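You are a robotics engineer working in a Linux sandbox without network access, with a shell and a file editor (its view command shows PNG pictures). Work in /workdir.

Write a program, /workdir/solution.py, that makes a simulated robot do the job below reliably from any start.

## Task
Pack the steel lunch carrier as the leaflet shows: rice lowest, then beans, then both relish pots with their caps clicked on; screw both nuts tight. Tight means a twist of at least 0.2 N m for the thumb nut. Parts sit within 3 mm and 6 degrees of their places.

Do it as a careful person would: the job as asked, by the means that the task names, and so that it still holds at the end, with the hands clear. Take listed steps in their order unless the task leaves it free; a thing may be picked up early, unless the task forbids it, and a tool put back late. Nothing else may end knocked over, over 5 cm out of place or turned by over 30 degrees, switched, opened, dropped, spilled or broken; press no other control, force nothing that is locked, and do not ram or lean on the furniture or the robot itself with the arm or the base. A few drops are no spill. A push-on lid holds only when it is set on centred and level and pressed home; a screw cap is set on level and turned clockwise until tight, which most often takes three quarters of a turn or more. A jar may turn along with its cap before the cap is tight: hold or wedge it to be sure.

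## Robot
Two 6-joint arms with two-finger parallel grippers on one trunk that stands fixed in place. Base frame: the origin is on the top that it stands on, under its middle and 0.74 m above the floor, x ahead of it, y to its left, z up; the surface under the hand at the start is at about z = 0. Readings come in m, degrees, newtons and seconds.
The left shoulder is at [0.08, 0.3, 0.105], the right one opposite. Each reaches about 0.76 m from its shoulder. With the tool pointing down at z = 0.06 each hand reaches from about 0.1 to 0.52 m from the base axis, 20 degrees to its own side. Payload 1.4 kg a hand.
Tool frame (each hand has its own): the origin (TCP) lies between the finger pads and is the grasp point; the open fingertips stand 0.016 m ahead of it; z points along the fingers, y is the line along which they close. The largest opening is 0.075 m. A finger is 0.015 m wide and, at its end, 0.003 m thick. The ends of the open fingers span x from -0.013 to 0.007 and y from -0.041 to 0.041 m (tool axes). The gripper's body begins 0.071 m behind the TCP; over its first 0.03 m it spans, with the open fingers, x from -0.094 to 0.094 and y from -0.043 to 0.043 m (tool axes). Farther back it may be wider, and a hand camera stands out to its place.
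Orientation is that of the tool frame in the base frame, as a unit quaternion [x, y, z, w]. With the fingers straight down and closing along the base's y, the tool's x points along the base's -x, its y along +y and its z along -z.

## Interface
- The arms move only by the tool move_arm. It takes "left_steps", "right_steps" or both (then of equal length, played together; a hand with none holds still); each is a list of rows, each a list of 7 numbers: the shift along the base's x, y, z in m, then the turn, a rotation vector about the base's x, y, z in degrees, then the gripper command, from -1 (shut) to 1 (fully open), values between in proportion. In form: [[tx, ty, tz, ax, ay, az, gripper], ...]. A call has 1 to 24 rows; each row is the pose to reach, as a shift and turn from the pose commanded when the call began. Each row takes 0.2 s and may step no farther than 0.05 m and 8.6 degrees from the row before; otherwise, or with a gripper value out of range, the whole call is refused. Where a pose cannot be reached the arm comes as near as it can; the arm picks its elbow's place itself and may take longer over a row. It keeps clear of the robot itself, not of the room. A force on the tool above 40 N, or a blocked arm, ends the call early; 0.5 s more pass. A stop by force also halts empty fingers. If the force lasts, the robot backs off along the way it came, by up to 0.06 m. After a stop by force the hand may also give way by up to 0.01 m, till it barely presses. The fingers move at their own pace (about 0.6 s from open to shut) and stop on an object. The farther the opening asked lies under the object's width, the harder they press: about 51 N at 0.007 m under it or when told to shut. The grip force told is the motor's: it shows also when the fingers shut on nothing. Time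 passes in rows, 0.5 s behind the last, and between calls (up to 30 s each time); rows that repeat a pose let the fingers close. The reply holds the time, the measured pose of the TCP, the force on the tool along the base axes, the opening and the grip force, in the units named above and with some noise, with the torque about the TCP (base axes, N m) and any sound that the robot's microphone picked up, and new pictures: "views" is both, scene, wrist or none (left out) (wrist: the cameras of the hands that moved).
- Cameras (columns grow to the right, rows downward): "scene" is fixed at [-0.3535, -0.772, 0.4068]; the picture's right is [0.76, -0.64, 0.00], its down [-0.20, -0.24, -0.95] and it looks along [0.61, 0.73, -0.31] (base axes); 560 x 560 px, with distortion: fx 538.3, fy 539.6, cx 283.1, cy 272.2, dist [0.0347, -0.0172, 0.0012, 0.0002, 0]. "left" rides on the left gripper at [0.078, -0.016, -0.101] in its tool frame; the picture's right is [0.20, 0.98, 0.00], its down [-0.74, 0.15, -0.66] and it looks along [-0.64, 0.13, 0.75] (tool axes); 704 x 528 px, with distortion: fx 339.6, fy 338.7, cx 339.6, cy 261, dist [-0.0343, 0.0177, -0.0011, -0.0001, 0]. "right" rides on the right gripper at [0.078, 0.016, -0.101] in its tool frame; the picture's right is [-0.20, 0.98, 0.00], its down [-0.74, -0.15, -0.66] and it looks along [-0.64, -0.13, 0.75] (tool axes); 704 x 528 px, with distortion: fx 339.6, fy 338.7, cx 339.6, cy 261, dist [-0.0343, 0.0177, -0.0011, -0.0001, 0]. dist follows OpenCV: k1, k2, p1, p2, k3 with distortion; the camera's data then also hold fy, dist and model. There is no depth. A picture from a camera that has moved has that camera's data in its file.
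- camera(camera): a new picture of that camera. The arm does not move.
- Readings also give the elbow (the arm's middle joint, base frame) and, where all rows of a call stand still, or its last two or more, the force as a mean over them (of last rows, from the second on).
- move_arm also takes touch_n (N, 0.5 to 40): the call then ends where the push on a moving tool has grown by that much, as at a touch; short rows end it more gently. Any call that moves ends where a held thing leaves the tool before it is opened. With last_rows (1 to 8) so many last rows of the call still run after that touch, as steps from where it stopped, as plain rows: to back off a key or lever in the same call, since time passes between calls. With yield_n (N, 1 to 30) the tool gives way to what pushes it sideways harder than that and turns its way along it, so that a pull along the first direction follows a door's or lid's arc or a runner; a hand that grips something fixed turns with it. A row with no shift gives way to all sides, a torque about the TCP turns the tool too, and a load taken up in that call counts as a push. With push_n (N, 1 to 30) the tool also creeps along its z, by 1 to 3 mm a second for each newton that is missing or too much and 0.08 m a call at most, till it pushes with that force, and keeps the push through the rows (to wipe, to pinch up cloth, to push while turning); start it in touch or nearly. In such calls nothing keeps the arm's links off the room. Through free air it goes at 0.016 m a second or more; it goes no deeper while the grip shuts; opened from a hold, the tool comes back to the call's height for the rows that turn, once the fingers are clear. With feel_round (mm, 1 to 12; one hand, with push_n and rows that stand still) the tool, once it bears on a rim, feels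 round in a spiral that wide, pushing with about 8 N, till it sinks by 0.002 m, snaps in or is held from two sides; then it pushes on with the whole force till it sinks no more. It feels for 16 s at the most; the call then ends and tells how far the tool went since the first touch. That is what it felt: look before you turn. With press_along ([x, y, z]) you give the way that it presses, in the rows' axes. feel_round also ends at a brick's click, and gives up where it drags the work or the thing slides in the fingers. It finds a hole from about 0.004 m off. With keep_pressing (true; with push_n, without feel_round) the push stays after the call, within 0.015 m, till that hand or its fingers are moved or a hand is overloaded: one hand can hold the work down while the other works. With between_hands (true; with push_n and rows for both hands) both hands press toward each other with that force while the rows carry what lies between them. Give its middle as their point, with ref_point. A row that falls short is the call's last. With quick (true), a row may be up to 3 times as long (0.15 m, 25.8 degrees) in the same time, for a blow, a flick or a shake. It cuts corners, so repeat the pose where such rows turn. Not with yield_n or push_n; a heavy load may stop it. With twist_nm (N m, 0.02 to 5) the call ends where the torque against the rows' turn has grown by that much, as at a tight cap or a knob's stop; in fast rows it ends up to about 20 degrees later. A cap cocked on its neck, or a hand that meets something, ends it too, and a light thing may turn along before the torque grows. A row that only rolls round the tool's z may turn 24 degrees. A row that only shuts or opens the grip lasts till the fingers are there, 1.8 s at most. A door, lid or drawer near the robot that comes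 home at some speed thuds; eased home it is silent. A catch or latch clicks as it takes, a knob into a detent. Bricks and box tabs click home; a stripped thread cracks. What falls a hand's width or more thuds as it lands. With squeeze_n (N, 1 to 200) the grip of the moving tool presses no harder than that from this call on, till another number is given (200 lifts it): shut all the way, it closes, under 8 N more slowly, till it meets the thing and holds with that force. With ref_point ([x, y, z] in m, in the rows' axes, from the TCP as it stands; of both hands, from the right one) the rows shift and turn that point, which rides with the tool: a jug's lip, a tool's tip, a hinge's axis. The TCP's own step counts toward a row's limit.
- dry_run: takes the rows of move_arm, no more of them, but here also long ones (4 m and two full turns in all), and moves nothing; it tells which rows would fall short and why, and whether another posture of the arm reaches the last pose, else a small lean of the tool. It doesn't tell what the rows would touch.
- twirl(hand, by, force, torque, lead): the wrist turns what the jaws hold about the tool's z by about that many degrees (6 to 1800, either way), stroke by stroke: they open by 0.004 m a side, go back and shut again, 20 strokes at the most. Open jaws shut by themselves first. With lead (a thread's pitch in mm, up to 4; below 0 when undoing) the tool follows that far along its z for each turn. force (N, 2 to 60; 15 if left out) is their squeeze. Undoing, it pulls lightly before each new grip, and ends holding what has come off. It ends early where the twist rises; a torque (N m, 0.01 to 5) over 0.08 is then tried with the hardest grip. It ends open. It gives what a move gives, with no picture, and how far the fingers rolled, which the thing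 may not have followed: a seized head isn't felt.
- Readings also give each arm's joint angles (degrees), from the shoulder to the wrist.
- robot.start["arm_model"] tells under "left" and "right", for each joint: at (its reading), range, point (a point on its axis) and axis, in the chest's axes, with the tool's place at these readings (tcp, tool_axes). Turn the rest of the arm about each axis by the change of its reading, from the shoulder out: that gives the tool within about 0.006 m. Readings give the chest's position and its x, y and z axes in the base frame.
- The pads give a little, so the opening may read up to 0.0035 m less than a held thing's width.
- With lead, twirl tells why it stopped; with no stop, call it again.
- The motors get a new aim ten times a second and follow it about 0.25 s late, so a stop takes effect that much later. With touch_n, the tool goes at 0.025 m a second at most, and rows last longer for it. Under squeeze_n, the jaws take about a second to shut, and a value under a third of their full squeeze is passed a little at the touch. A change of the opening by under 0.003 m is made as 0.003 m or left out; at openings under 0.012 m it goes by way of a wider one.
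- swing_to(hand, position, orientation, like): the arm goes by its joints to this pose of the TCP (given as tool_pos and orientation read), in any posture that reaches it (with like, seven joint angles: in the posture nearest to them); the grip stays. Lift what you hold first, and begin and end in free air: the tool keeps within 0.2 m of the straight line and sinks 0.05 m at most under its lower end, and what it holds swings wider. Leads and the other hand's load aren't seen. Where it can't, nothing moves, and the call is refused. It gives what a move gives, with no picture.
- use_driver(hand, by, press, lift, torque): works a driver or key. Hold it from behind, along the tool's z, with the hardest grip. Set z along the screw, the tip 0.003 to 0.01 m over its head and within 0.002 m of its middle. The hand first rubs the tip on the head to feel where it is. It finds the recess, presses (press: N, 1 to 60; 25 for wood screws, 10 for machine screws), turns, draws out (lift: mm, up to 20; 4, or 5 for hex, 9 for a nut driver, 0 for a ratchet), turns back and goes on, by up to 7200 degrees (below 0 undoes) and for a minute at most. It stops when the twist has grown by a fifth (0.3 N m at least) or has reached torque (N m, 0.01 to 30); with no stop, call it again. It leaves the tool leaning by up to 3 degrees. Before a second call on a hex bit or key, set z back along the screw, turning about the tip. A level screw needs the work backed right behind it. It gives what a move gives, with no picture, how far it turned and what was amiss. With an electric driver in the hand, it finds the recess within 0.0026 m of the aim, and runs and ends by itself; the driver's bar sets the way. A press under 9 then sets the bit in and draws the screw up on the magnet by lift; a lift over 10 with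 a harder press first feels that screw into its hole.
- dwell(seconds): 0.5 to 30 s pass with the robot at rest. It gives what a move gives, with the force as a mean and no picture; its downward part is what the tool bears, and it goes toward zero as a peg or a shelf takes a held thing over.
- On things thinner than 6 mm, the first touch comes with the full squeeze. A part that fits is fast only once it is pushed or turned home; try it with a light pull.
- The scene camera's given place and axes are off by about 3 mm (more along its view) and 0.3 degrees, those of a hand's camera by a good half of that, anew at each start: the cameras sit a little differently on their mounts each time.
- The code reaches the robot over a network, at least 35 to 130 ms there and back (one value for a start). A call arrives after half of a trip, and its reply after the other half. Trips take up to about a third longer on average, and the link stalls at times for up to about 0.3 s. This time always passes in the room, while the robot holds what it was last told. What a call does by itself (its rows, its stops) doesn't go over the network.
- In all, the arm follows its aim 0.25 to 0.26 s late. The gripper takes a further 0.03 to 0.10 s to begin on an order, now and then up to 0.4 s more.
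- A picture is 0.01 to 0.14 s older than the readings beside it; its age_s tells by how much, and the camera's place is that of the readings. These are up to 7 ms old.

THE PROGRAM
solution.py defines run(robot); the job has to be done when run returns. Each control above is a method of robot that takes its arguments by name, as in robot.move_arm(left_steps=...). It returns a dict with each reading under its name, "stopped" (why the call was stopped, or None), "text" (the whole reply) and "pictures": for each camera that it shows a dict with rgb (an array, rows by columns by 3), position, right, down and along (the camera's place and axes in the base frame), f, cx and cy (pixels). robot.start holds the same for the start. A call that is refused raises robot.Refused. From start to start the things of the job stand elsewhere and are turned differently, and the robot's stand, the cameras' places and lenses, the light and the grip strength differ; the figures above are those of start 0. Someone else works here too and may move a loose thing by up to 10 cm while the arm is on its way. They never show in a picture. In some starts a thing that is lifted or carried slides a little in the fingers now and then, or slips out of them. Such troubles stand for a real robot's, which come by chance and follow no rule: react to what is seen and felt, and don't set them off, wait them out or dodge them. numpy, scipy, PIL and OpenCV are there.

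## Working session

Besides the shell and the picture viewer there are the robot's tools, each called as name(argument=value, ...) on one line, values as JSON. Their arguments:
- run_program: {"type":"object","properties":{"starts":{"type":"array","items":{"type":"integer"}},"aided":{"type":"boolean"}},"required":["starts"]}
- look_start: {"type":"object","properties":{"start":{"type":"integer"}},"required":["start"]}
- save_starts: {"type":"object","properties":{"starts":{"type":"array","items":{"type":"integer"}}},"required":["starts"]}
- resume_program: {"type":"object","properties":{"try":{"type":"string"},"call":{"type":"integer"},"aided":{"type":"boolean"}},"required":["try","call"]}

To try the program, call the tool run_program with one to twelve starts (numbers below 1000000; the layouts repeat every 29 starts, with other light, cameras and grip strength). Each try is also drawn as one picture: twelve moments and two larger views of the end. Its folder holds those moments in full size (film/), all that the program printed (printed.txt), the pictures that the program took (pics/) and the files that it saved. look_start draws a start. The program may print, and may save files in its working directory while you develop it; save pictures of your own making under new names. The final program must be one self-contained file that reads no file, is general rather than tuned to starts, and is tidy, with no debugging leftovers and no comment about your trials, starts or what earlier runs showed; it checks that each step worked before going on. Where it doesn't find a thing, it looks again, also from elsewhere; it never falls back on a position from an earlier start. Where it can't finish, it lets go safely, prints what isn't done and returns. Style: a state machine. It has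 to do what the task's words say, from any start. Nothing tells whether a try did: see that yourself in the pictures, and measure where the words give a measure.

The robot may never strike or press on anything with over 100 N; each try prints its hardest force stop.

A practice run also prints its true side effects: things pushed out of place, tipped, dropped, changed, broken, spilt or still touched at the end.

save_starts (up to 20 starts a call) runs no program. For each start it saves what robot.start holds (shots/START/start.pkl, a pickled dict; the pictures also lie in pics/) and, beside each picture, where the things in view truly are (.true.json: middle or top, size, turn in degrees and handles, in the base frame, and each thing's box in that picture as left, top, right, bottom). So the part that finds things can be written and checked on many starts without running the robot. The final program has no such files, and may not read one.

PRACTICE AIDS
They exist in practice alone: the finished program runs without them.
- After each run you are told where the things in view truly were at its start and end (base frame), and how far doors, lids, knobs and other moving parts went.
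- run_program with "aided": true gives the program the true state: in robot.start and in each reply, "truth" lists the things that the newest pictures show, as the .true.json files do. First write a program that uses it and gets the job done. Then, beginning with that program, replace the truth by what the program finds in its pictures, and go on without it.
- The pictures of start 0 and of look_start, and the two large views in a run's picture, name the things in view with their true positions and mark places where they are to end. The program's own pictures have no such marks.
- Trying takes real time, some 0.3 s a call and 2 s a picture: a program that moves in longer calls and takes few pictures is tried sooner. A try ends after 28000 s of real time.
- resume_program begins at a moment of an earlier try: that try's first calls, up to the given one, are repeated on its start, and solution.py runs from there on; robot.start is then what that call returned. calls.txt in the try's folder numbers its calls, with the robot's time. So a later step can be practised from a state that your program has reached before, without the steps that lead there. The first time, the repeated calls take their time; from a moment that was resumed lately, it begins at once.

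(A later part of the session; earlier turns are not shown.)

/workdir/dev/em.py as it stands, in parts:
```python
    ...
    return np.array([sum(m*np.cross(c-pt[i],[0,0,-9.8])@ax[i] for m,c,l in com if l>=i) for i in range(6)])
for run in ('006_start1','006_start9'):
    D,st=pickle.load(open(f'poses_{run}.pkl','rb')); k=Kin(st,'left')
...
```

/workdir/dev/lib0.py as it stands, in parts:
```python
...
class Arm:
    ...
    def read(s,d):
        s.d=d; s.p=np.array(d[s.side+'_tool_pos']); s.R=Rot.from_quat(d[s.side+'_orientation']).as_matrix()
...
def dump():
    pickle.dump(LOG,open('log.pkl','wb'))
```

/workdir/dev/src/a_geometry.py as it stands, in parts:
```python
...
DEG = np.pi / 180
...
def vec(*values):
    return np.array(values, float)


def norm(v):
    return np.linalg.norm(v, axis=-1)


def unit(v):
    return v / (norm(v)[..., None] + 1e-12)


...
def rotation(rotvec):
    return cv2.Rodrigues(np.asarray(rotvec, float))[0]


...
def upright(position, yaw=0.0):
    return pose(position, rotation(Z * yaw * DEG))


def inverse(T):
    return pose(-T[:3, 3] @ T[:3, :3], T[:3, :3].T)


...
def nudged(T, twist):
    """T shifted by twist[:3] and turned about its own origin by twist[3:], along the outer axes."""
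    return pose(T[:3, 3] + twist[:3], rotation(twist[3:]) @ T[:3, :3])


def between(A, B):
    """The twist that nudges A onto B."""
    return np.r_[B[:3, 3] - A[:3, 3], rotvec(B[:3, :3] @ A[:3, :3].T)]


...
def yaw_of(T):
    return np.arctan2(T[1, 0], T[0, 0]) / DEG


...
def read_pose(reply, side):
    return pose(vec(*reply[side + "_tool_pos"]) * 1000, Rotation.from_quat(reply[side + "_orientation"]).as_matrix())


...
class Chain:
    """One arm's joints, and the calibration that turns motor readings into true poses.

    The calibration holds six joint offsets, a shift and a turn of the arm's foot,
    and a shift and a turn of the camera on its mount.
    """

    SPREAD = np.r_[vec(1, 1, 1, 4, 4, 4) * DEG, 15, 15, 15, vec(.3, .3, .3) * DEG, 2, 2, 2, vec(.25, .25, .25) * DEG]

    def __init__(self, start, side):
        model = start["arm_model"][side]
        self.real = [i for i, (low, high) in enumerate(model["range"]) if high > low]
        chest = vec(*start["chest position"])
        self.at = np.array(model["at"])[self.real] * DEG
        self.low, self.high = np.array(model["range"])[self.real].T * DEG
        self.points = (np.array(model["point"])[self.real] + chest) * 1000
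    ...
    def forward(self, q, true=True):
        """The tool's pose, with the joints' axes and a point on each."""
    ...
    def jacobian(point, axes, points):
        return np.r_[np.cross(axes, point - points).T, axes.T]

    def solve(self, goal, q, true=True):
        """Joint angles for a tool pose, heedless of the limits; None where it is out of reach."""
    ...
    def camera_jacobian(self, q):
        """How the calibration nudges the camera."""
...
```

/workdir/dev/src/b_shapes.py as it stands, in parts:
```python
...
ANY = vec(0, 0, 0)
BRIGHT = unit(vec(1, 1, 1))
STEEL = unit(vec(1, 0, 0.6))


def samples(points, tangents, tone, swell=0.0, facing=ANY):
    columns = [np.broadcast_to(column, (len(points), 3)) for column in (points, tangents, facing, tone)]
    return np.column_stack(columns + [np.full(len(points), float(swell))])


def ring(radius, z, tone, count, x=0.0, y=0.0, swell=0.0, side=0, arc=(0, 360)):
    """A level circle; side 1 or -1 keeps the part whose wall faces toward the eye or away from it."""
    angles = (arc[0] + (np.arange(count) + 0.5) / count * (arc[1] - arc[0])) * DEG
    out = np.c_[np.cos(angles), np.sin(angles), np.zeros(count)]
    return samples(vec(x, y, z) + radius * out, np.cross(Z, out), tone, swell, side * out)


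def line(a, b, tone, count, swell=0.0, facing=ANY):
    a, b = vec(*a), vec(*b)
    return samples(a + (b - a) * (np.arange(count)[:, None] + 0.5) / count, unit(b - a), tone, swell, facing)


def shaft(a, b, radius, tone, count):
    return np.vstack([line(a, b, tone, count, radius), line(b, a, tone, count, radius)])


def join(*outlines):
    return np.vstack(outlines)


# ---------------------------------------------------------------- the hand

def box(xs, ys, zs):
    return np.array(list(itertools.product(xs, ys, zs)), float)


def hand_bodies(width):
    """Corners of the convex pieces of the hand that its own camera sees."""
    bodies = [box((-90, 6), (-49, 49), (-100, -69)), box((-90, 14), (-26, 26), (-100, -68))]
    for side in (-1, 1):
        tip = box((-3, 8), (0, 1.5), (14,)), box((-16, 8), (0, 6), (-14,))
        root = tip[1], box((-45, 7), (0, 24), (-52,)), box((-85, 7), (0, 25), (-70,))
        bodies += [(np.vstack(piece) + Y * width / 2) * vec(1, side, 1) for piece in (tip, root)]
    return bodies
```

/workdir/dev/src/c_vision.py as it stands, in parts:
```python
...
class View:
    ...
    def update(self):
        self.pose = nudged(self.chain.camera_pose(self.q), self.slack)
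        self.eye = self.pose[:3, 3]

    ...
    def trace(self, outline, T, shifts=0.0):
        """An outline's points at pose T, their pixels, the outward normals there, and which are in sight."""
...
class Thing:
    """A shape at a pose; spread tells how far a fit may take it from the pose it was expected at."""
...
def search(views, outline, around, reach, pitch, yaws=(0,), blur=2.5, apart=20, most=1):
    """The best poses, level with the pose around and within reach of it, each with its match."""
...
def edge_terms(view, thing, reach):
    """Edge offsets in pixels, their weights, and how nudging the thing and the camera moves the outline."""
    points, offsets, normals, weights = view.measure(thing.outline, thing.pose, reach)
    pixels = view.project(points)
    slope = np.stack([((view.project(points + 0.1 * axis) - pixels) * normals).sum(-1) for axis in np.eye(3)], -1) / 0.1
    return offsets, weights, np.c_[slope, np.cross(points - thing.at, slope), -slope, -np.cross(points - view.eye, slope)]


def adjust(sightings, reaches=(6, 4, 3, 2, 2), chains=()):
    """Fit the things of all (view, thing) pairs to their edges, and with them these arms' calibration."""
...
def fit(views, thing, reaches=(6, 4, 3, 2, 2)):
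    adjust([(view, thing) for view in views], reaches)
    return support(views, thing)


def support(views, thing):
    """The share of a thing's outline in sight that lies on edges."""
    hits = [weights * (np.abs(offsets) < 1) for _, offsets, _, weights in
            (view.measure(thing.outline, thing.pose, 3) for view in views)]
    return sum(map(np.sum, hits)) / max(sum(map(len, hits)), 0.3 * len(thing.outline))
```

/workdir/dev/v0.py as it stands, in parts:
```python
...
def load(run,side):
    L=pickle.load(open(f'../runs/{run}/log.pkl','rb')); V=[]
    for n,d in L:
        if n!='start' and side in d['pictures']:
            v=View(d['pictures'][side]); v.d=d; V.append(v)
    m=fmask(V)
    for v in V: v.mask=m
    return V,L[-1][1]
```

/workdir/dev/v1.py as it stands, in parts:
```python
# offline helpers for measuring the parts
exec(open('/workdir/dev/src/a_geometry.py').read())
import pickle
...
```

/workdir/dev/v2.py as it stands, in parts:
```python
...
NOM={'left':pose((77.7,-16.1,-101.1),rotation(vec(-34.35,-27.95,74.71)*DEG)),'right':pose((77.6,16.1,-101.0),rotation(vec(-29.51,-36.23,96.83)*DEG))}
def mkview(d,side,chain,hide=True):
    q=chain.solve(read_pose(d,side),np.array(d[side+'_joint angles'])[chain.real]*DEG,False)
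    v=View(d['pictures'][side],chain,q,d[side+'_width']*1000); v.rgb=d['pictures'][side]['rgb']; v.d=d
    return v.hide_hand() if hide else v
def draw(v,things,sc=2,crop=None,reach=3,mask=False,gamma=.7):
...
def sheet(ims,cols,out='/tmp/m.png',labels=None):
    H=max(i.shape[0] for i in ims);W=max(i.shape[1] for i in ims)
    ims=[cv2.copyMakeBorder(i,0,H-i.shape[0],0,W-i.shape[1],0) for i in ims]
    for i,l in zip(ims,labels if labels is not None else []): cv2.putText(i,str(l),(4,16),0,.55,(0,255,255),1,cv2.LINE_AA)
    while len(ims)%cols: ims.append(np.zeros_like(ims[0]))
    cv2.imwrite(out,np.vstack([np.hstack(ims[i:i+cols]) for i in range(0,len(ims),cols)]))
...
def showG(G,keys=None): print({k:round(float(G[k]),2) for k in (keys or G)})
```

View /tmp/m.png

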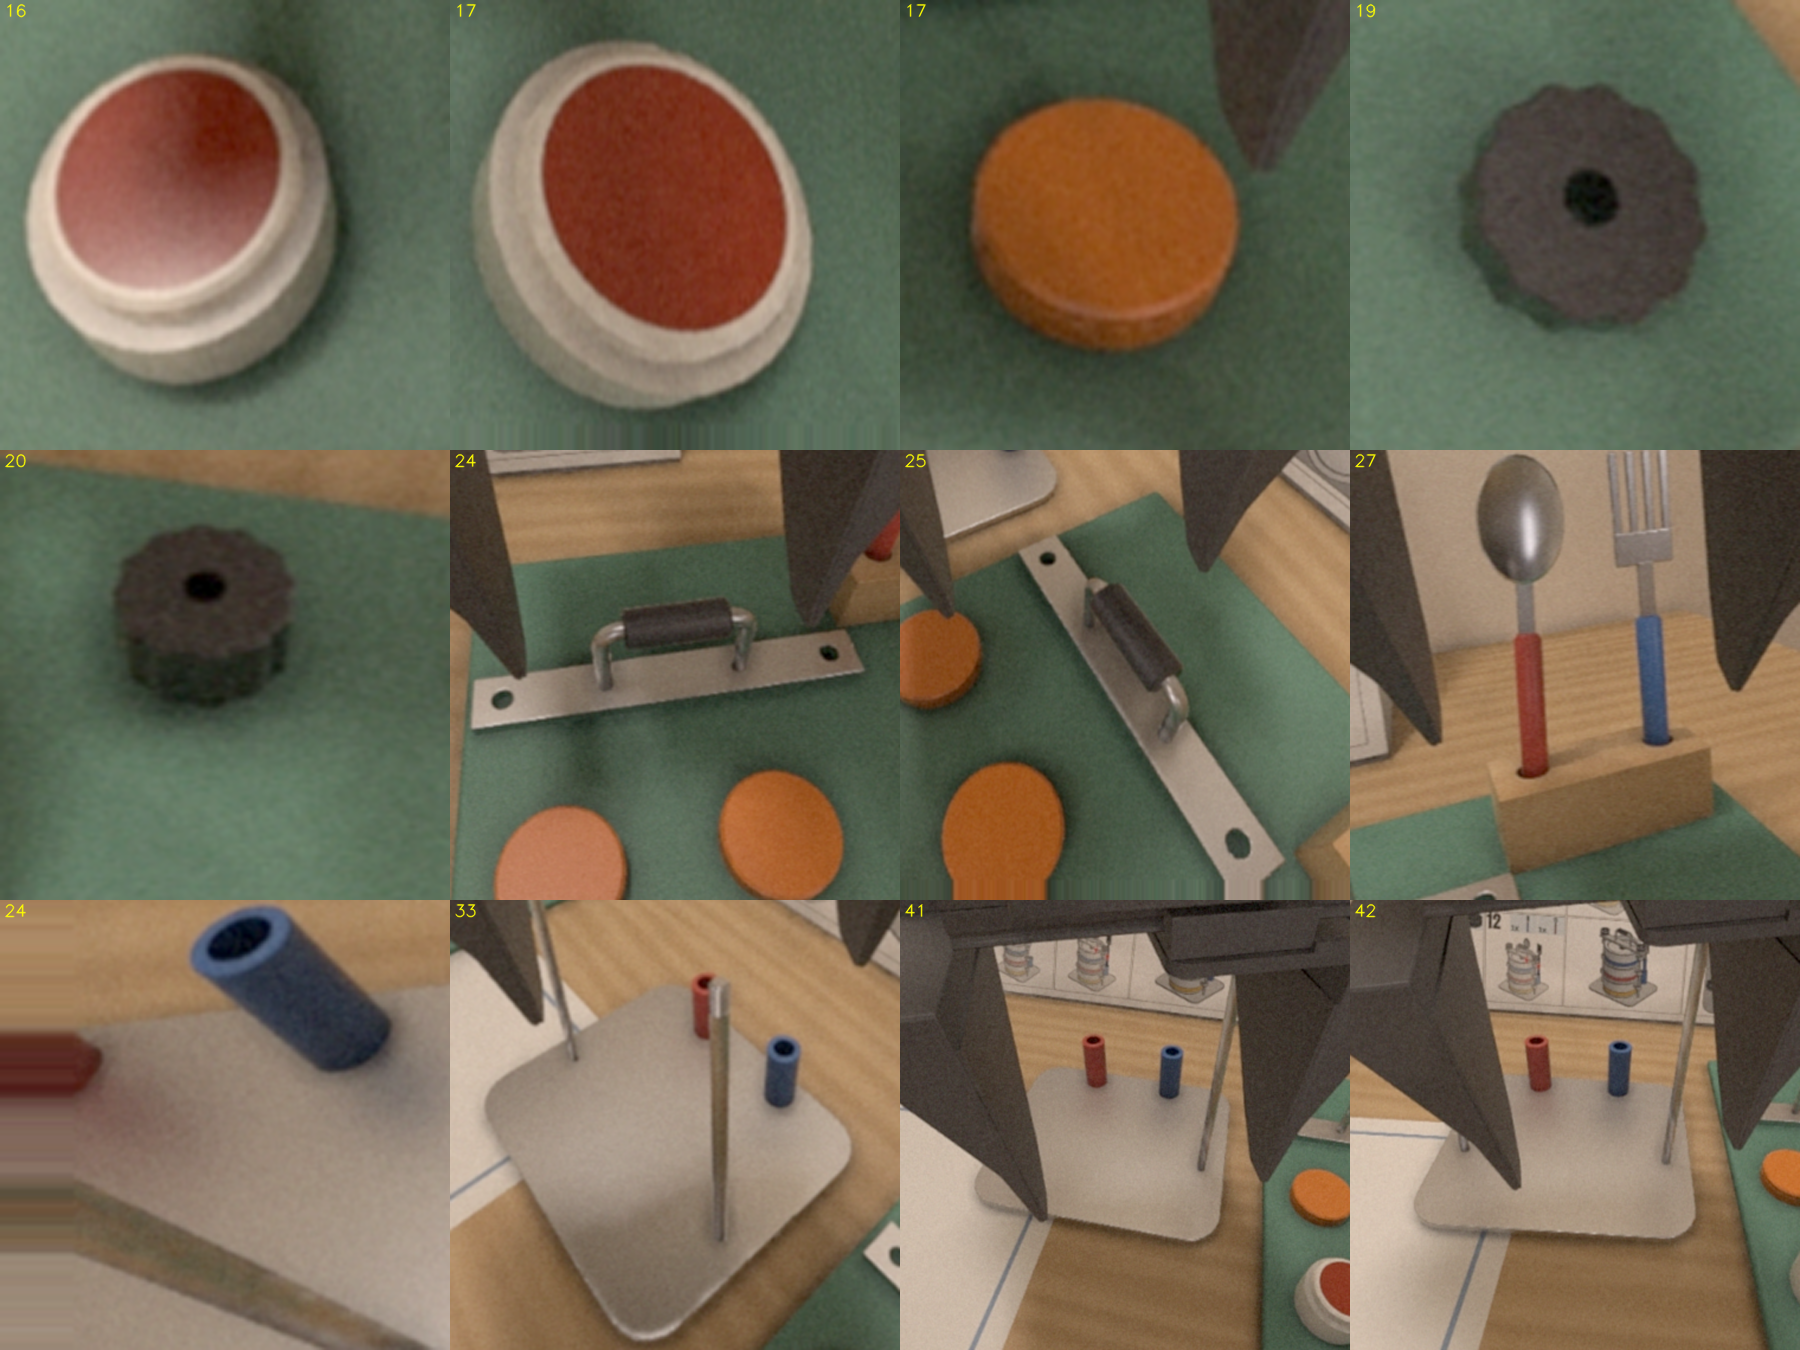

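```bash
cd /workdir/dev; python3 - <<'E'
s=open('src/b_shapes.py').read()
a=s.index('def ring('); b=s.index('def line(')
s=s[:a]+'''def ring(radius, z, tone, count, facing=(0, 0), x=0.0, y=0.0, swell=0.0, arc=(0, 360)):
    """A level circle, seen where the way given by facing (outward, upward) points toward the eye."""
    angles = (arc[0] + (np.arange(count) + 0.5) / count * (arc[1] - arc[0])) * DEG
    out = np.c_[np.cos(angles), np.sin(angles), np.zeros(count)]
    return samples(vec(x, y, z) + radius * out, np.cross(Z, out), tone, swell, facing[0] * out + facing[1] * Z)


'''+s[b:]
s=s.replace('''def join(*outlines):
    return np.vstack(outlines)
''','''def join(*outlines):
    return np.vstack(outlines)


def drum(radius, bottom, top, tone, count, x=0.0, y=0.0):
    """The silhouette of an upright cylinder, seen from above."""
    return join(ring(radius, bottom, tone, count, NEAR, x, y), ring(radius, top, tone, count, FAR, x, y),
                shaft((x, y, bottom), (x, y, top), radius, tone, int(count * (top - bottom) / (6 * radius)) + 1))


def slab(half_length, half_width, corner, top, tone, spacing):
    """The silhouette of a flat plate with round corners, seen from above."""
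    pieces = []
    for quarter, (along, across) in enumerate([(half_length, half_width), (half_width, half_length)] * 2):
        side = line((corner - along, -across, 0), (along - corner, -across, 0), tone, round(2 * along / spacing))
        bend = ring(corner, 0, tone, round(1.6 * corner / spacing), x=along - corner, y=corner - across, arc=(-90, 0))
        turn = rotation(Z * quarter * np.pi / 2)
        points, tangents = (join(side, bend)[:, i:i + 3] @ turn.T for i in (0, 3))
        out = np.cross(tangents, Z)
        pieces += [samples(points, tangents, tone, facing=out), samples(points + Z * top, tangents, tone, facing=-out)]
    return join(*pieces)
''').replace('''STEEL = unit(vec(1, 0, 0.6))
''','''STEEL = unit(vec(1, 0, 0.6))
WHITE = unit(vec(0.5, 0.3, 1))
ORANGE = unit(vec(1, 0, -1))
RED = unit(vec(0.6, -1, -0.4))
BLUE = unit(vec(-1, -0.2, 0.7))
BLACK = unit(vec(0, -1, -0.3))
NEAR, FAR = (1, 0), (-1, 0)
''')
s+='''

def finger_outline(width, camera_side):
    pieces = []
    for side in (-1, 1):
        edges = [((6.4, 7.0, -9.1), (6.2, 3.0, 13.9), 10), ((6.5, 20.9, -44.1), (6.4, 8.0, -13.1), 20),
                 ((-11.4, -0.2, 7.9), (-47.7, 2.1, -32.1), 22), ((4.4, 0.9, 17.3), (4.4, 0.3, 17.3), 3),
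                 ((4.4, 26.5, -57.1), (4.4, 26.4, -52.1), 6) if side == camera_side else
                 ((5.4, 24.1, -65.1), (5.4, 24.0, -51.1), 12)]
        for a, b, count in edges:
            ends = [(vec(*end) + Y * width / 2) * vec(1, side, 1) for end in (a, b)]
            pieces.append(line(*ends[::side], -BRIGHT, count))
    return join(*pieces)
'''
open('src/b_shapes.py','w').write(s)
s=open('src/c_vision.py').read()
s+='''

def find_mount(view):
    """Set a chain's camera mount from where the open fingers show in its picture."""
    chain = view.chain
    fingers = Thing(finger_outline(view.width, np.sign(chain.mount[1, 3])), view.tool, vec(3, 3, 3, *[0.25 * DEG] * 3))
    if fit([view], fingers, (16, 12, 8, 5, 3, 2)) > 0.5:
        chain.mount = inverse(fingers.pose) @ view.pose
    view.slack = np.zeros(6)
    view.update()
'''
open('src/c_vision.py','w').write(s)
s=open('src/a_geometry.py').read()
s=s.replace("2, 2, 2, vec(.25, .25, .25) * DEG]",".5, .5, .5, vec(.2, .2, .2) * DEG]")
open('src/a_geometry.py','w').write(s)
E
cat >> v2.py <<'E'
def mkchain(st,side):
    c=Chain(st,side); m0=c.mount; find_mount(mkview(st,side,c,False)); return c
E
cat > /tmp/f.py <<'E'
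exec(open('/workdir/dev/v2.py').read())
L=pickle.load(open('../runs/007_start9/log.pkl','rb')); st=L[-1][1]
c=mkchain(st,'right'); print(between(NOM['right'],c.mount)*[1,1,1,57,57,57])
V={i:mkview(L[i][1],'right',c) for i in range(14,44)}
G=dict(pr=19,pdr=14.5,pdz=24.5,psz=17,pnr=16.3,pnz=24,cr=19,ctr=18.7,ctz=9.6,nr=12.8,nbr=12.8,nh=3,bl=75,bw=10,bt=2.5,bh=3.7,bx=64,gr=6.5,gz=40.5,gl=19,
 fl=80,fw=70,fc=20,ft=4,sx=22,sy=60,sz=40,sr=8,sh=5.5,rx=64,ry=0,rr=3)
pot=lambda G,v=0: join(ring(G['pdr'],G['pdz'],RED,36),ring(G['pr'],0,WHITE,36,NEAR),shaft((0,0,0),(0,0,17),G['pr'],WHITE,5),ring(G['pr'],G['psz'],WHITE,36,(1,.4)),ring(G['pnr'],G['pnz'],WHITE,36,(-1,-.4)))
cap=lambda G,v=0: join(ring(G['cr'],0,ORANGE,40,NEAR),ring(G['ctr'],G['ctz'],ORANGE,40,FAR),shaft((0,0,0),(0,0,9),G['cr'],ORANGE,3))
nut=lambda G,v=0: join(drum(G['nr'],0,16,BLACK,36),ring(G['nbr'],16,BRIGHT,36,NEAR),ring(G['nh'],16,-BRIGHT,14))
bar=lambda G,v=0: join(slab(G['bl'],G['bw'],0,G['bt'],STEEL,5.3),*[ring(G['bh'],G['bt'],-STEEL,14,x=s*G['bx']) for s in(-1,1)],shaft((-18,0,G['gz']),(18,0,G['gz']),G['gr'],BLACK,8))
frame=lambda G,v=0: join(slab(G['fl'],G['fw'],G['fc'],G['ft'],ANY,6.1),*[join(drum(G['sr'],G['ft'],G['sz'],t,16,s*G['sx'],G['sy']),ring(G['sh'],G['sz'],-BRIGHT,14,x=s*G['sx'],y=G['sy']),shaft((s*G['rx'],G['ry'],6),(s*G['rx'],G['ry'],166),G['rr'],ANY,30)) for s,t in((-1,RED),(1,BLUE))])
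S=vec(3,3,.05,1e-4,1e-4,3*DEG)
T=[(Thing(b(G),upright(p,y),S),b) for b,p,y in [(pot,(160,-221,8),0),(pot,(160,-289,8),0),(cap,(228,-221,8),0),(cap,(228,-289,8),0),(nut,(160,-396,8),0),(nut,(228,-396,8),0),(bar,(290,-266,8),-90),(frame,(260,-83,0),-91)]]
v=V[15]
for t,b in T: 
    t0=time.time(); print(t.at,[(p[:3,3],round(s,2)) for p,s in search([v],t.outline,t.pose,30,2,most=1)],time.time()-t0)
pairs=[(V[i],t,b) for i in range(14,25) for t,b in T]
for t,b in T: t.spread=vec(.3,.3,.05,1e-4,1e-4,.3*DEG)
adjust([(v,t) for v,t,b in pairs if b in(pot,cap,nut)],(25,20,15,10,6,4),[c]); print(c.calibration[:6]/DEG,c.calibration[6:9])
for v in V.values(): v.update()
sheet([draw(V[i],[t for t,b in T],1.3) for i in (15,24,33,42)],2)
pickle.dump(c.calibration,open('/tmp/cal.pkl','wb'))
E
python3 /tmp/f.py
```

```text
[ 1.54 -0.12 -0.92 -0.04 -0.04  0.1 ]
[ 160. -221.    8.] [(array([ 164., -215.,    8.]), np.float64(0.28))] 0.04718136787414551
[ 160. -289.    8.] [(array([ 162., -283.,    8.]), np.float64(0.84))] 0.04597330093383789
[ 228. -221.    8.] [(array([ 232., -217.,    8.]), np.float64(1.0))] 0.02576279640197754
[ 228. -289.    8.] [(array([ 228., -285.,    8.]), np.float64(1.0))] 0.025836467742919922
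[ 160. -396.    8.] [(array([ 158., -388.,    8.]), np.float64(0.83))] 0.03988194465637207
[ 228. -396.    8.] [(array([ 226., -390.,    8.]), np.float64(0.89))] 0.04099845886230469
[ 290. -266.    8.] [(array([ 296., -262.,    8.]), np.float64(0.8))] 0.05327486991882324
[260. -83.   0.] [(array([274., -79.,   0.]), np.float64(0.5))] 0.15629124641418457
[1.57 0.32 0.34 0.82 0.82 0.14] [ 4.59  0.82 -2.43]
```

View /tmp/m.png

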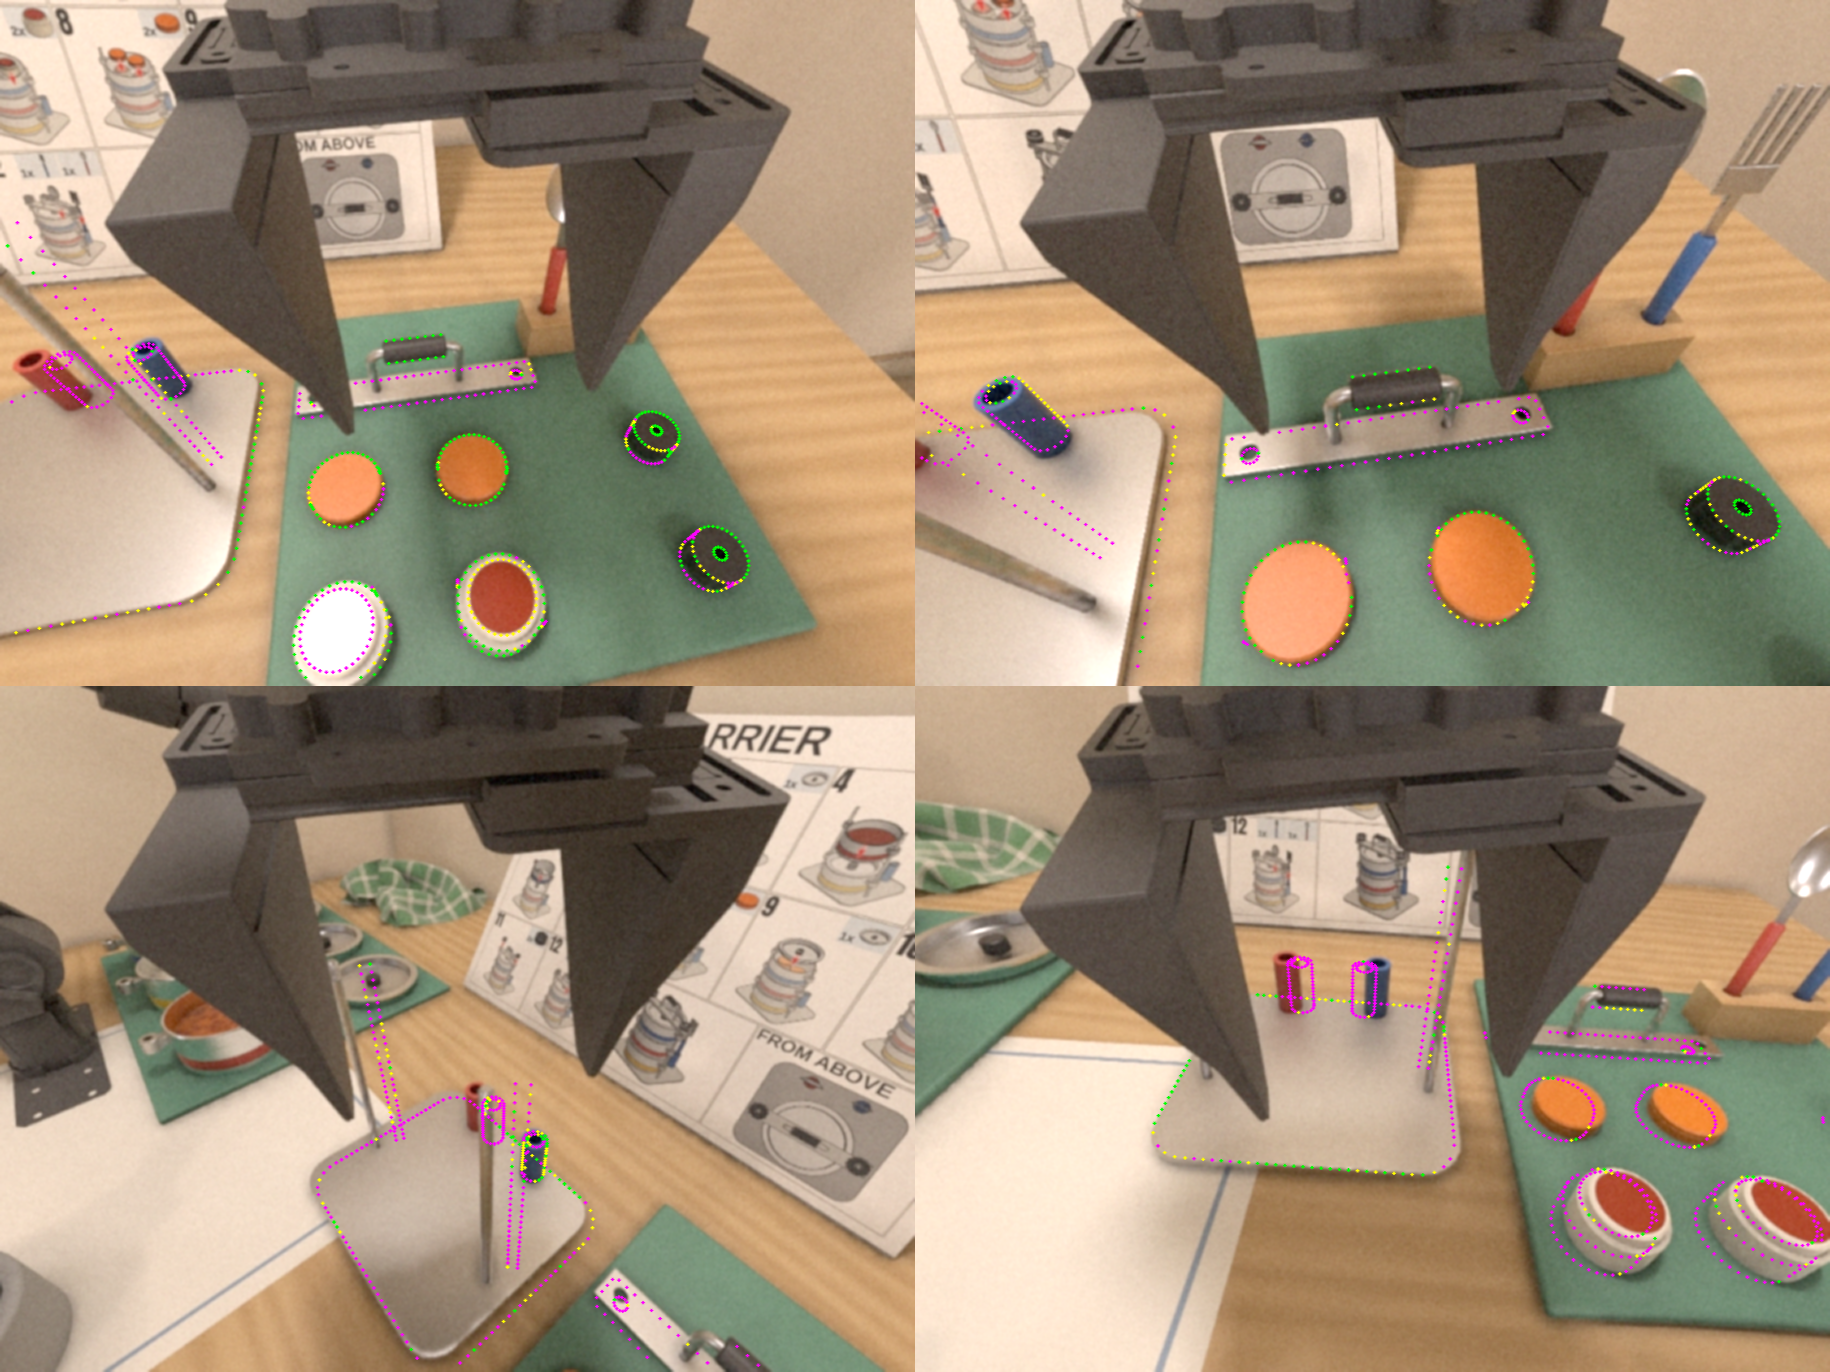

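```bash
cd /workdir/dev; cat >> v2.py <<'E'
def joint(G,keys,items,chains,reaches,expected,damp=.3):
    views=list(dict.fromkeys(v for v,_,_ in items)); things=list(dict.fromkeys(t for _,t,_ in items))
    owners=views+things+list(chains)+['G']; spreads=[VIEW_SLACK]*len(views)+[t.spread for t in things]+[c.SPREAD for c in chains]+[np.full(len(keys),1/damp)]
    ends=np.cumsum([len(s) for s in spreads]); slots={o:np.arange(e-len(s),e) for o,s,e in zip(owners,spreads,ends)}; st=np.concatenate(spreads)**-2.
    for reach in reaches:
        strain=np.concatenate([v.slack for v in views]+[between(expected.setdefault(t,t.pose),t.pose) for t in things]+[c.calibration for c in chains]+[np.zeros(len(keys))])
        var={}
        for b in set(b for _,_,b in items):
            o=b(G); var[b]=(o,[(i,p) for i,p in ((i,b({**G,k:G[k]+.01})) for i,k in enumerate(keys)) if p.shape==o.shape and abs(p-o).max()>0])
        terms=[]
        for v,t,b in items:
            t.outline=var[b][0]; off,w,J=edge_terms(v,t,reach)
            if not len(off): continue
            _,uv,n,seen=v.trace(t.outline,t.pose); Jk=np.zeros((len(off),len(keys)))
            for i,p in var[b][1]: Jk[:,i]=((v.trace(p,t.pose)[1]-uv)*n).sum(1)[seen]/.01
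            ix=np.r_[slots[t],slots[v]]
            if v.chain in chains: J=np.c_[J,J[:,6:]@v.chain.camera_jacobian(v.q)]; ix=np.r_[ix,slots[v.chain]]
            terms.append((off,w,np.c_[J,Jk],np.r_[ix,slots['G']]))
        x=np.zeros(len(strain))
        for sc in reach*vec(1,.5,.25,.2):
            H,g=np.diag(st),-st*strain
            for off,w,J,ix in terms:
                W=J.T*w/(1+((off-J@x[ix])/sc)**2)**2; H[np.ix_(ix,ix)]+=W@J; g[ix]+=W@off
            x=np.linalg.solve(H,g)
        for c in chains: c.calibration=c.calibration+x[slots[c]]
        for t in things: t.pose=nudged(t.pose,x[slots[t]])
        for v in views: v.slack=v.slack+x[slots[v]]; v.update()
        for i,k in enumerate(keys): G[k]+=x[slots['G']][i]
    for v,t,b in items: t.outline=b(G)
    return np.median(abs(np.concatenate([o[w>0] for o,w,_,_ in terms])))
D6=vec(1,1,1,1/DEG,1/DEG,1/DEG)
E
python3 - <<'E'
s=open('/tmp/f.py').read()
s=s[:s.index('v=V[15]')].replace('sx=22','sx=30').replace('ry=0','ry=-12').replace('pdr=14.5','pdr=14')
s+='''
c.calibration=pickle.load(open('/tmp/cal.pkl','rb'))
for v in V.values(): v.update()
for t,b in T: t.spread=vec(.4,.4,.03,1e-4,1e-4,.5*DEG)
items=[(V[i],t,b) for i in range(14,25) for t,b in T]+[(V[i],)+T[-1] for i in list(range(31,38))+[39,40,41,42]]
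ex={}
print(joint(G,['sx','ry','sz','sy'],items,[c],(10,8,8,6,5,4),ex))
print(joint(G,[k for k in G if k not in('fl','fw','bl')],items,[c],(4,3,3,2,2,2,2),ex)); showG(G)
print(c.calibration[:6]/DEG,c.calibration[6:9],c.calibration[9:12]/DEG,c.calibration[12:]*D6)
print(np.array([v.slack*D6 for v in V.values()]).std(0))
for t,b in T: print(t.at,round(yaw_of(t.pose),2),round(support([v for v,u,_ in items if u is t],t),2))
sheet([draw(V[i],[t for t,b in T],1.3) for i in (16,24,33,36)],2)
pickle.dump((G,c.calibration),open('/tmp/G.pkl','wb'))
'''
open('/tmp/f2.py','w').write(s)
E
time python3 /tmp/f2.py
```

```text
[ 1.54 -0.12 -0.92 -0.04 -0.04  0.1 ]
0.4941618193697822
0.32138401016719204
{'pr': 18.98, 'pdr': 13.85, 'pdz': 24.17, 'psz': 17.35, 'pnr': 15.97, 'pnz': 23.34, 'cr': 18.93, 'ctr': 18.97, 'ctz': 8.07, 'nr': 12.7, 'nbr': 13.23, 'nh': 2.99, 'bl': 75.0, 'bw': 8.51, 'bt': 4.37, 'bh': 3.61, 'bx': 63.83, 'gr': 6.78, 'gz': 37.57, 'gl': 19.0, 'fl': 80.0, 'fw': 70.0, 'fc': 19.91, 'ft': 2.45, 'sx': 30.26, 'sy': 57.87, 'sz': 42.67, 'sr': 8.2, 'sh': 5.21, 'rx': 64.72, 'ry': -14.56, 'rr': 2.9}
[ 0.82  0.16 -0.15  1.47  1.27 -0.53] [ 6.06  2.65 -7.59] [ 0.1  -0.28  0.07] [ 0.79 -0.93 -3.1   0.15  0.02  0.35]
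[0.53 0.31 0.14 0.09 0.12 0.08]
[ 159.89 -221.33    8.  ] -0.01 0.82
[ 160.01 -289.3     8.  ] 0.16 0.82
[ 227.58 -221.36    7.99] -0.01 0.67
[ 227.71 -289.33    8.  ] -0.01 0.83
[ 160.05 -396.11    8.  ] -0.0 0.6
[ 227.65 -395.68    7.99] 0.01 0.59
[ 290.68 -266.3     8.  ] -89.87 0.66
[260.43 -81.58   0.01] -90.82 0.79
real	0m4.136s
user	0m4.979s
sys	0m0.153s
```

View /tmp/m.png

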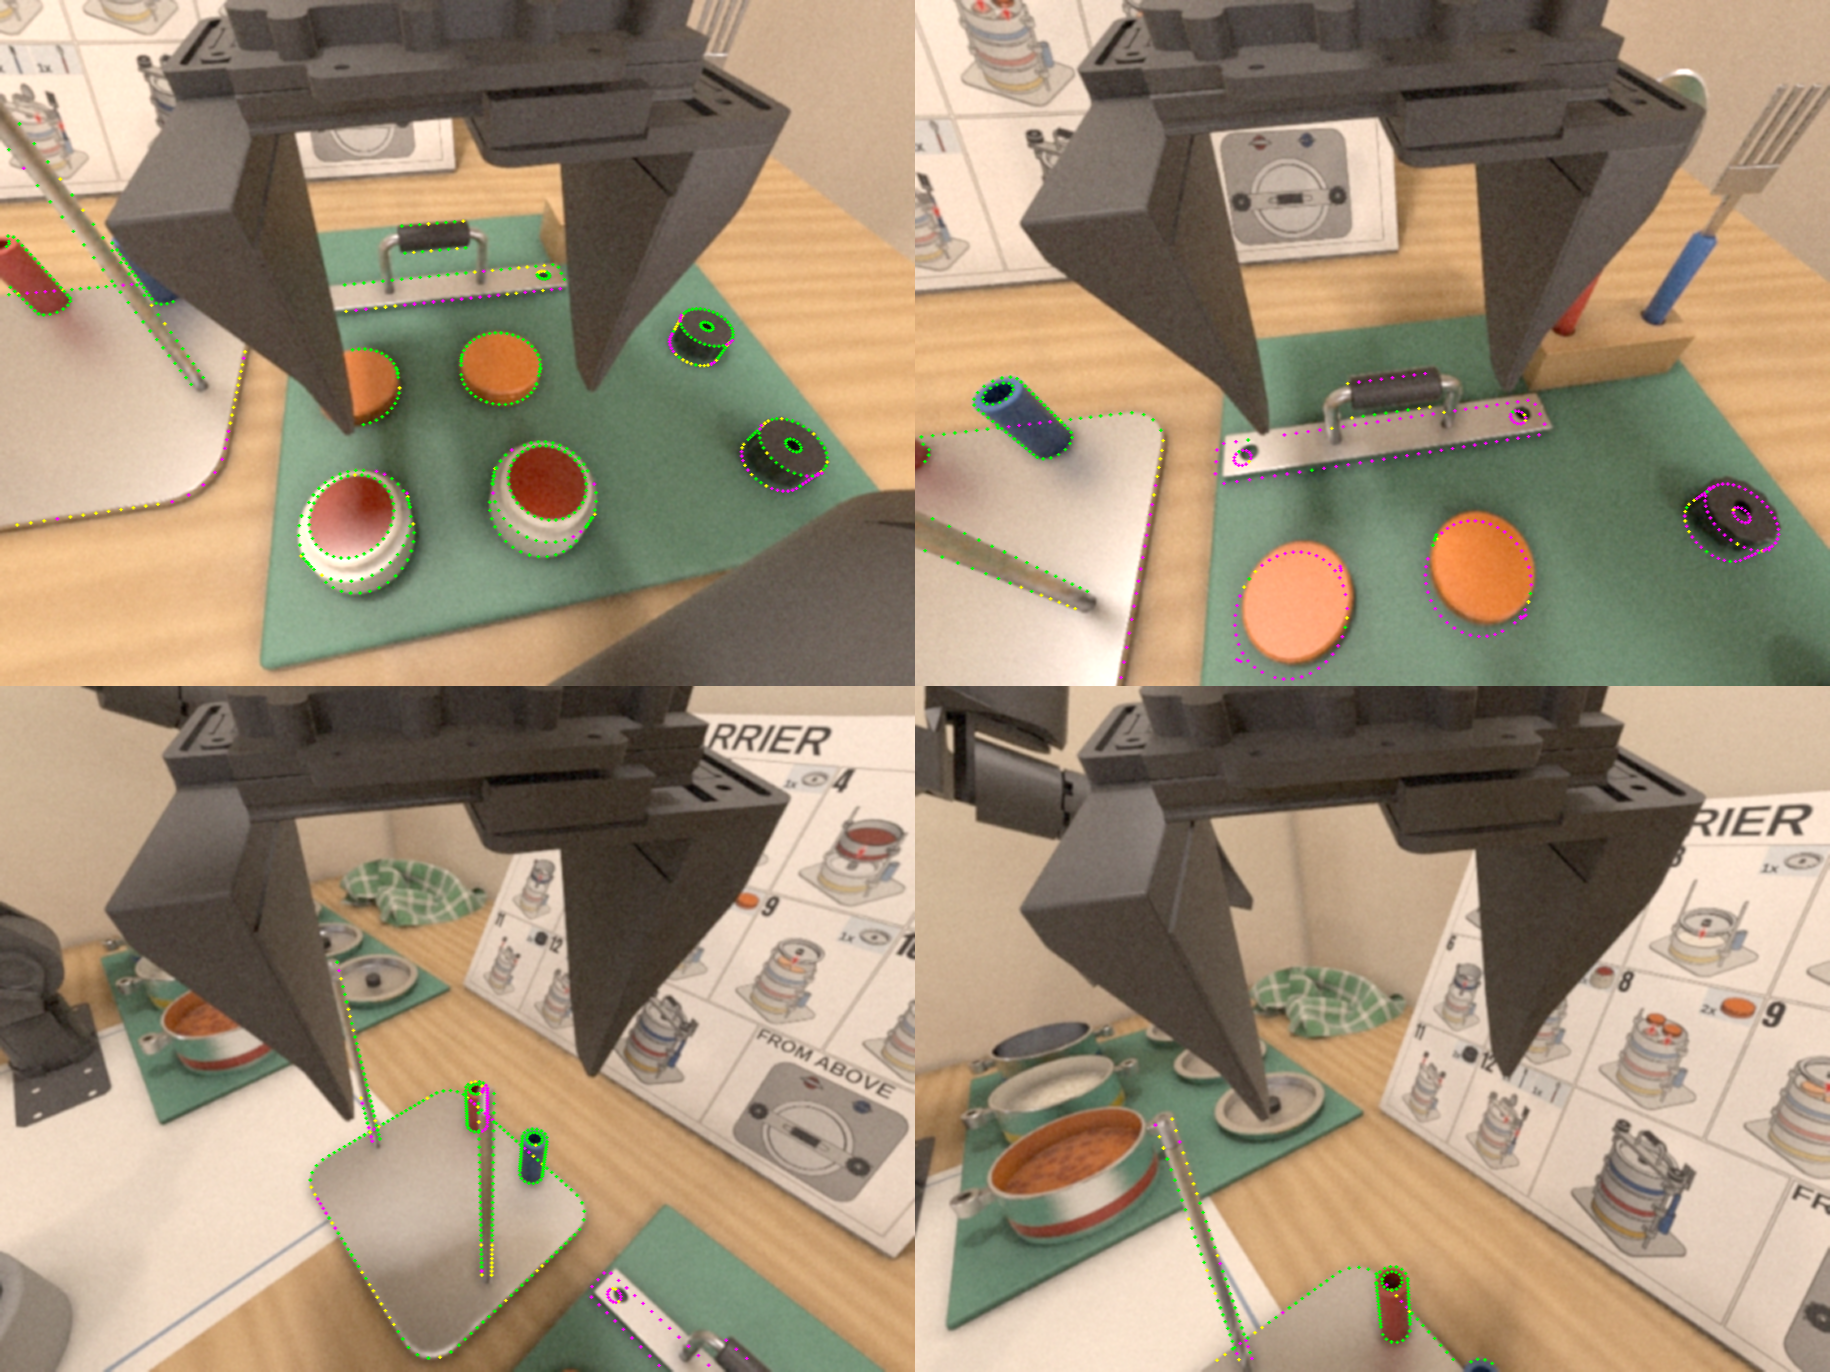

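```bash
cd /workdir/dev; head -30 ../runs/007_start9/log.txt | cut -c1-220; cat > /tmp/f.py <<'E'
exec(open('/workdir/dev/v2.py').read())
import re
for run in ('006_start1','006_start9','007_start9'):
  st=pickle.load(open(f'../runs/{run}/log.pkl','rb'))[-1][1]
  for side in ('left','right'):
    c=Chain(st,side); prev=c.at; A=[];B=[]
    for l in open(f'../runs/{run}/log.txt'):
        if not l.startswith(side): continue
        g=[np.array(x.replace(',',' ').split(),float) for x in re.findall(r'\[(.*?)\]',l)]
        q=g[3][c.real]*DEG
        if norm(g[1])==0 or norm(g[1])>12: prev=q; continue
        T,ax,pt=c.forward(q,False); J=c.jacobian(T[:3,3],ax,pt)
        d=np.clip((q-prev)/DEG/1.,-1,1); prev=q
        if (abs(d)==1).sum()<3: continue
        # error twist = J*(dq*dir + sag) + constant command offset
        W=vec(1,1,1,150,150,150)[:,None]
        A.append(np.c_[J*d*DEG,J[:,1:4]*DEG,np.diag([1,1,1,DEG,DEG,DEG])]*W); B.append(np.r_[g[1],g[2]*DEG]*W[:,0])
    if len(A)<8: continue
    A=np.vstack(A);B=np.concatenate(B); from scipy.optimize import least_squares
    r=least_squares(lambda x:np.r_[A@x-B,x*.05],np.zeros(15),loss='soft_l1',f_scale=.3); x=r.x
    print(run,side,len(B)//6,'dead',x[:6],'sag',x[6:9],'off',x[9:],'res',np.median(abs((A@x-B).reshape(-1,6)),0), st[side+'_tool_pos'])
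E
python3 /tmp/f.py
```

```text
left t 1.2 cmd [0.33 0.3  0.12] err mm [ 0.9 -1.2 -1.2] deg [ 0.   0.1 -0.1] q [0.3, 4.8, 0.0, 100.3, 70.0, 90.0, 0.1] F [4.7, -0.9, 1.0] w 0.075 None
dwell [ 0.8 -1.2 -1.3] [1.2, 0.3, 0.9]
dwell [ 0.8 -1.2 -1.3] [1.5, 0.0, 1.2]
dwell [ 0.8 -1.2 -1.3] [1.3, 0.6, -0.4]
dwell [ 0.8 -1.2 -1.3] [1.6, 0.1, 0.6]
dwell [ 0.8 -1.2 -1.3] [1.6, 0.2, 1.2]
dwell [ 0.8 -1.2 -1.3] [1.3, 0.3, 0.9]
left t 9.2 cmd [0.3305 0.3    0.12  ] err mm [ 0.3 -0.9 -1.3] deg [ 0.   0.2 -0.1] q [0.2, 4.8, 0.0, 100.3, 70.0, 90.0, 0.1] F [0.8, -0.2, -0.3] w 0.075 None
left t 10.4 cmd [0.331 0.3   0.12 ] err mm [-0.2 -0.9 -1.3] deg [ 0.   0.2 -0.1] q [0.2, 4.8, 0.0, 100.3, 70.0, 90.0, 0.1] F [0.9, -0.8, 0.4] w 0.075 None
left t 11.7 cmd [0.3315 0.3    0.12  ] err mm [-0.7 -0.9 -1.3] deg [ 0.   0.2 -0.1] q [0.2, 4.8, 0.0, 100.3, 70.0, 90.0, 0.1] F [0.4, 1.1, 0.9] w 0.075 None
left t 12.9 cmd [0.331 0.3   0.12 ] err mm [-0.2 -0.9 -1.3] deg [ 0.   0.2 -0.1] q [0.2, 4.8, 0.0, 100.3, 70.0, 90.0, 0.1] F [0.2, -1.0, 0.9] w 0.075 None
left t 14.1 cmd [0.3305 0.3    0.12  ] err mm [ 0.2 -0.8 -1. ] deg [ 0.   0.1 -0.1] q [0.2, 4.7, 0.0, 100.4, 70.0, 90.0, 0.1] F [2.0, -0.1, 0.5] w 0.075 None
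left t 15.4 cmd [0.33 0.3  0.12] err mm [-0.2 -0.6 -0.9] deg [ 0.   0.1 -0.1] q [0.1, 4.5, 0.0, 100.6, 70.0, 90.0, 0.1] F [1.4, -0.7, 2.3] w 0.075 None
left t 16.6 cmd [0.33   0.3005 0.12  ] err mm [-0.3 -1.2 -0.8] deg [ 0.   0.1 -0.1] q [0.2, 4.5, 0.0, 100.6, 70.0, 90.0, 0.1] F [2.3, -0.7, 0.6] w 0.075 None
left t 17.9 cmd [0.33  0.301 0.12 ] err mm [-0.3 -1.7 -0.8] deg [ 0.   0.1 -0.1] q [0.2, 4.5, 0.0, 100.6, 70.0, 90.0, 0.1] F [1.8, 0.1, 0.9] w 0.075 None
left t 19.1 cmd [0.33   0.3015 0.12  ] err mm [-0.4 -1.8 -0.6] deg [ 0.   0.1 -0.1] q [0.0, 4.5, 0.0, 100.6, 70.0, 90.0, -0.1] F [1.7, -0.7, -0.3] w 0.075 None
left t 20.3 cmd [0.33  0.301 0.12 ] err mm [-0.4 -1.4 -0.6] deg [ 0.   0.1 -0.2] q [0.1, 4.5, 0.0, 100.6, 70.0, 90.0, -0.1] F [1.1, -0.7, -0.9] w 0.075 None
left t 21.5 cmd [0.33   0.3005 0.12  ] err mm [-0.4 -0.8 -0.6] deg [ 0.   0.1 -0.2] q [0.1, 4.5, 0.0, 100.6, 70.0, 90.0, -0.1] F [1.3, -0.6, 1.4] w 0.075 None
left t 22.8 cmd [0.33 0.3  0.12] err mm [-0.4 -0.8 -0.6] deg [ 0.   0.1 -0.2] q [0.2, 4.5, 0.0, 100.6, 70.0, 90.0, -0.1] F [0.4, 0.1, 0.5] w 0.075 None
left t 24.0 cmd [0.33   0.3    0.1205] err mm [-0.4 -0.8 -1.1] deg [ 0.  -0.  -0.2] q [0.2, 4.5, 0.0, 100.6, 70.0, 90.0, -0.1] F [-0.3, 0.4, -0.9] w 0.075 None
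left t 25.2 cmd [0.33  0.3   0.121] err mm [-0.4 -0.8 -1.6] deg [ 0.  -0.  -0.2] q [0.2, 4.5, 0.0, 100.6, 70.0, 90.0, -0.1] F [0.4, -0.3, 0.2] w 0.075 None
left t 26.4 cmd [0.33   0.3    0.1215] err mm [-0.4 -0.8 -1.9] deg [ 0.   0.1 -0.2] q [0.2, 4.5, 0.0, 100.5, 70.1, 90.0, -0.1] F [-0.9, 0.0, -1.1] w 0.075 None
left t 27.6 cmd [0.33  0.3   0.121] err mm [-0.4 -0.8 -1.3] deg [ 0.  -0.  -0.2] q [0.2, 4.5, 0.0, 100.5, 70.1, 90.0, -0.1] F [-0.2, 0.4, -1.1] w 0.075 None
left t 28.9 cmd [0.33   0.3    0.1205] err mm [-0.3 -0.8 -0.8] deg [ 0.  -0.  -0.2] q [0.2, 4.5, 0.0, 100.5, 70.1, 90.0, -0.1] F [0.2, -0.7, -0.8] w 0.075 None
left t 30.3 cmd [0.33 0.3  0.12] err mm [-0.2 -0.4 -0.4] deg [ 0.  -0.  -0.2] q [0.1, 4.5, 0.0, 100.5, 70.0, 90.0, -0.1] F [1.0, -0.2, 0.8] w 0.075 None
left t 33.9 cmd [0.4 0.3 0.2] err mm [-0.3 -0.3 -0.6] deg [ 0.1  0.4 -0.3] q [-0.1, -32.7, 0.0, 137.2, 5.8, 89.7, -0.1] F [1.4, -0.5, 0.5] w 0.075 None
left t 36.0 cmd [0.4 0.3 0.2] err mm [ 0.  -0.6 -1.3] deg [ 0.1  0.1 -0.3] q [0.0, -32.7, 0.0, 137.5, 5.4, 89.7, -0.2] F [0.8, 0.3, 0.9] w 0.056 None
left t 38.2 cmd [0.4 0.3 0.2] err mm [-0.4  0.  -1.8] deg [0.1 0.4 0.1] q [0.0, -32.7, 0.0, 137.5, 5.6, 90.0, -0.1] F [-0.8, 0.9, -1.0] w 0.038 None
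left t 40.4 cmd [0.4 0.3 0.2] err mm [-0.1  0.1 -1. ] deg [ 0.2  0.  -0. ] q [0.0, -32.8, 0.0, 137.6, 5.2, 90.0, -0.1] F [1.3, 0.3, 0.2] w 0.019 None
left t 42.5 cmd [0.4 0.3 0.2] err mm [-0.2  0.2 -1.2] deg [ 0.2  0.1 -0. ] q [0.0, -32.8, 0.0, 137.6, 5.3, 90.0, -0.1] F [-0.1, 0.2, 0.1] w 0.006 NoneTraceback (most recent call last):
  File "/tmp/f.py", line 7, in <module>
    for l in open(f'../runs/{run}/log.txt'):
             ~~~~^^^^^^^^^^^^^^^^^^^^^^^^^^
FileNotFoundError: [Errno 2] No such file or directory: '../runs/006_start1/log.txt'
```

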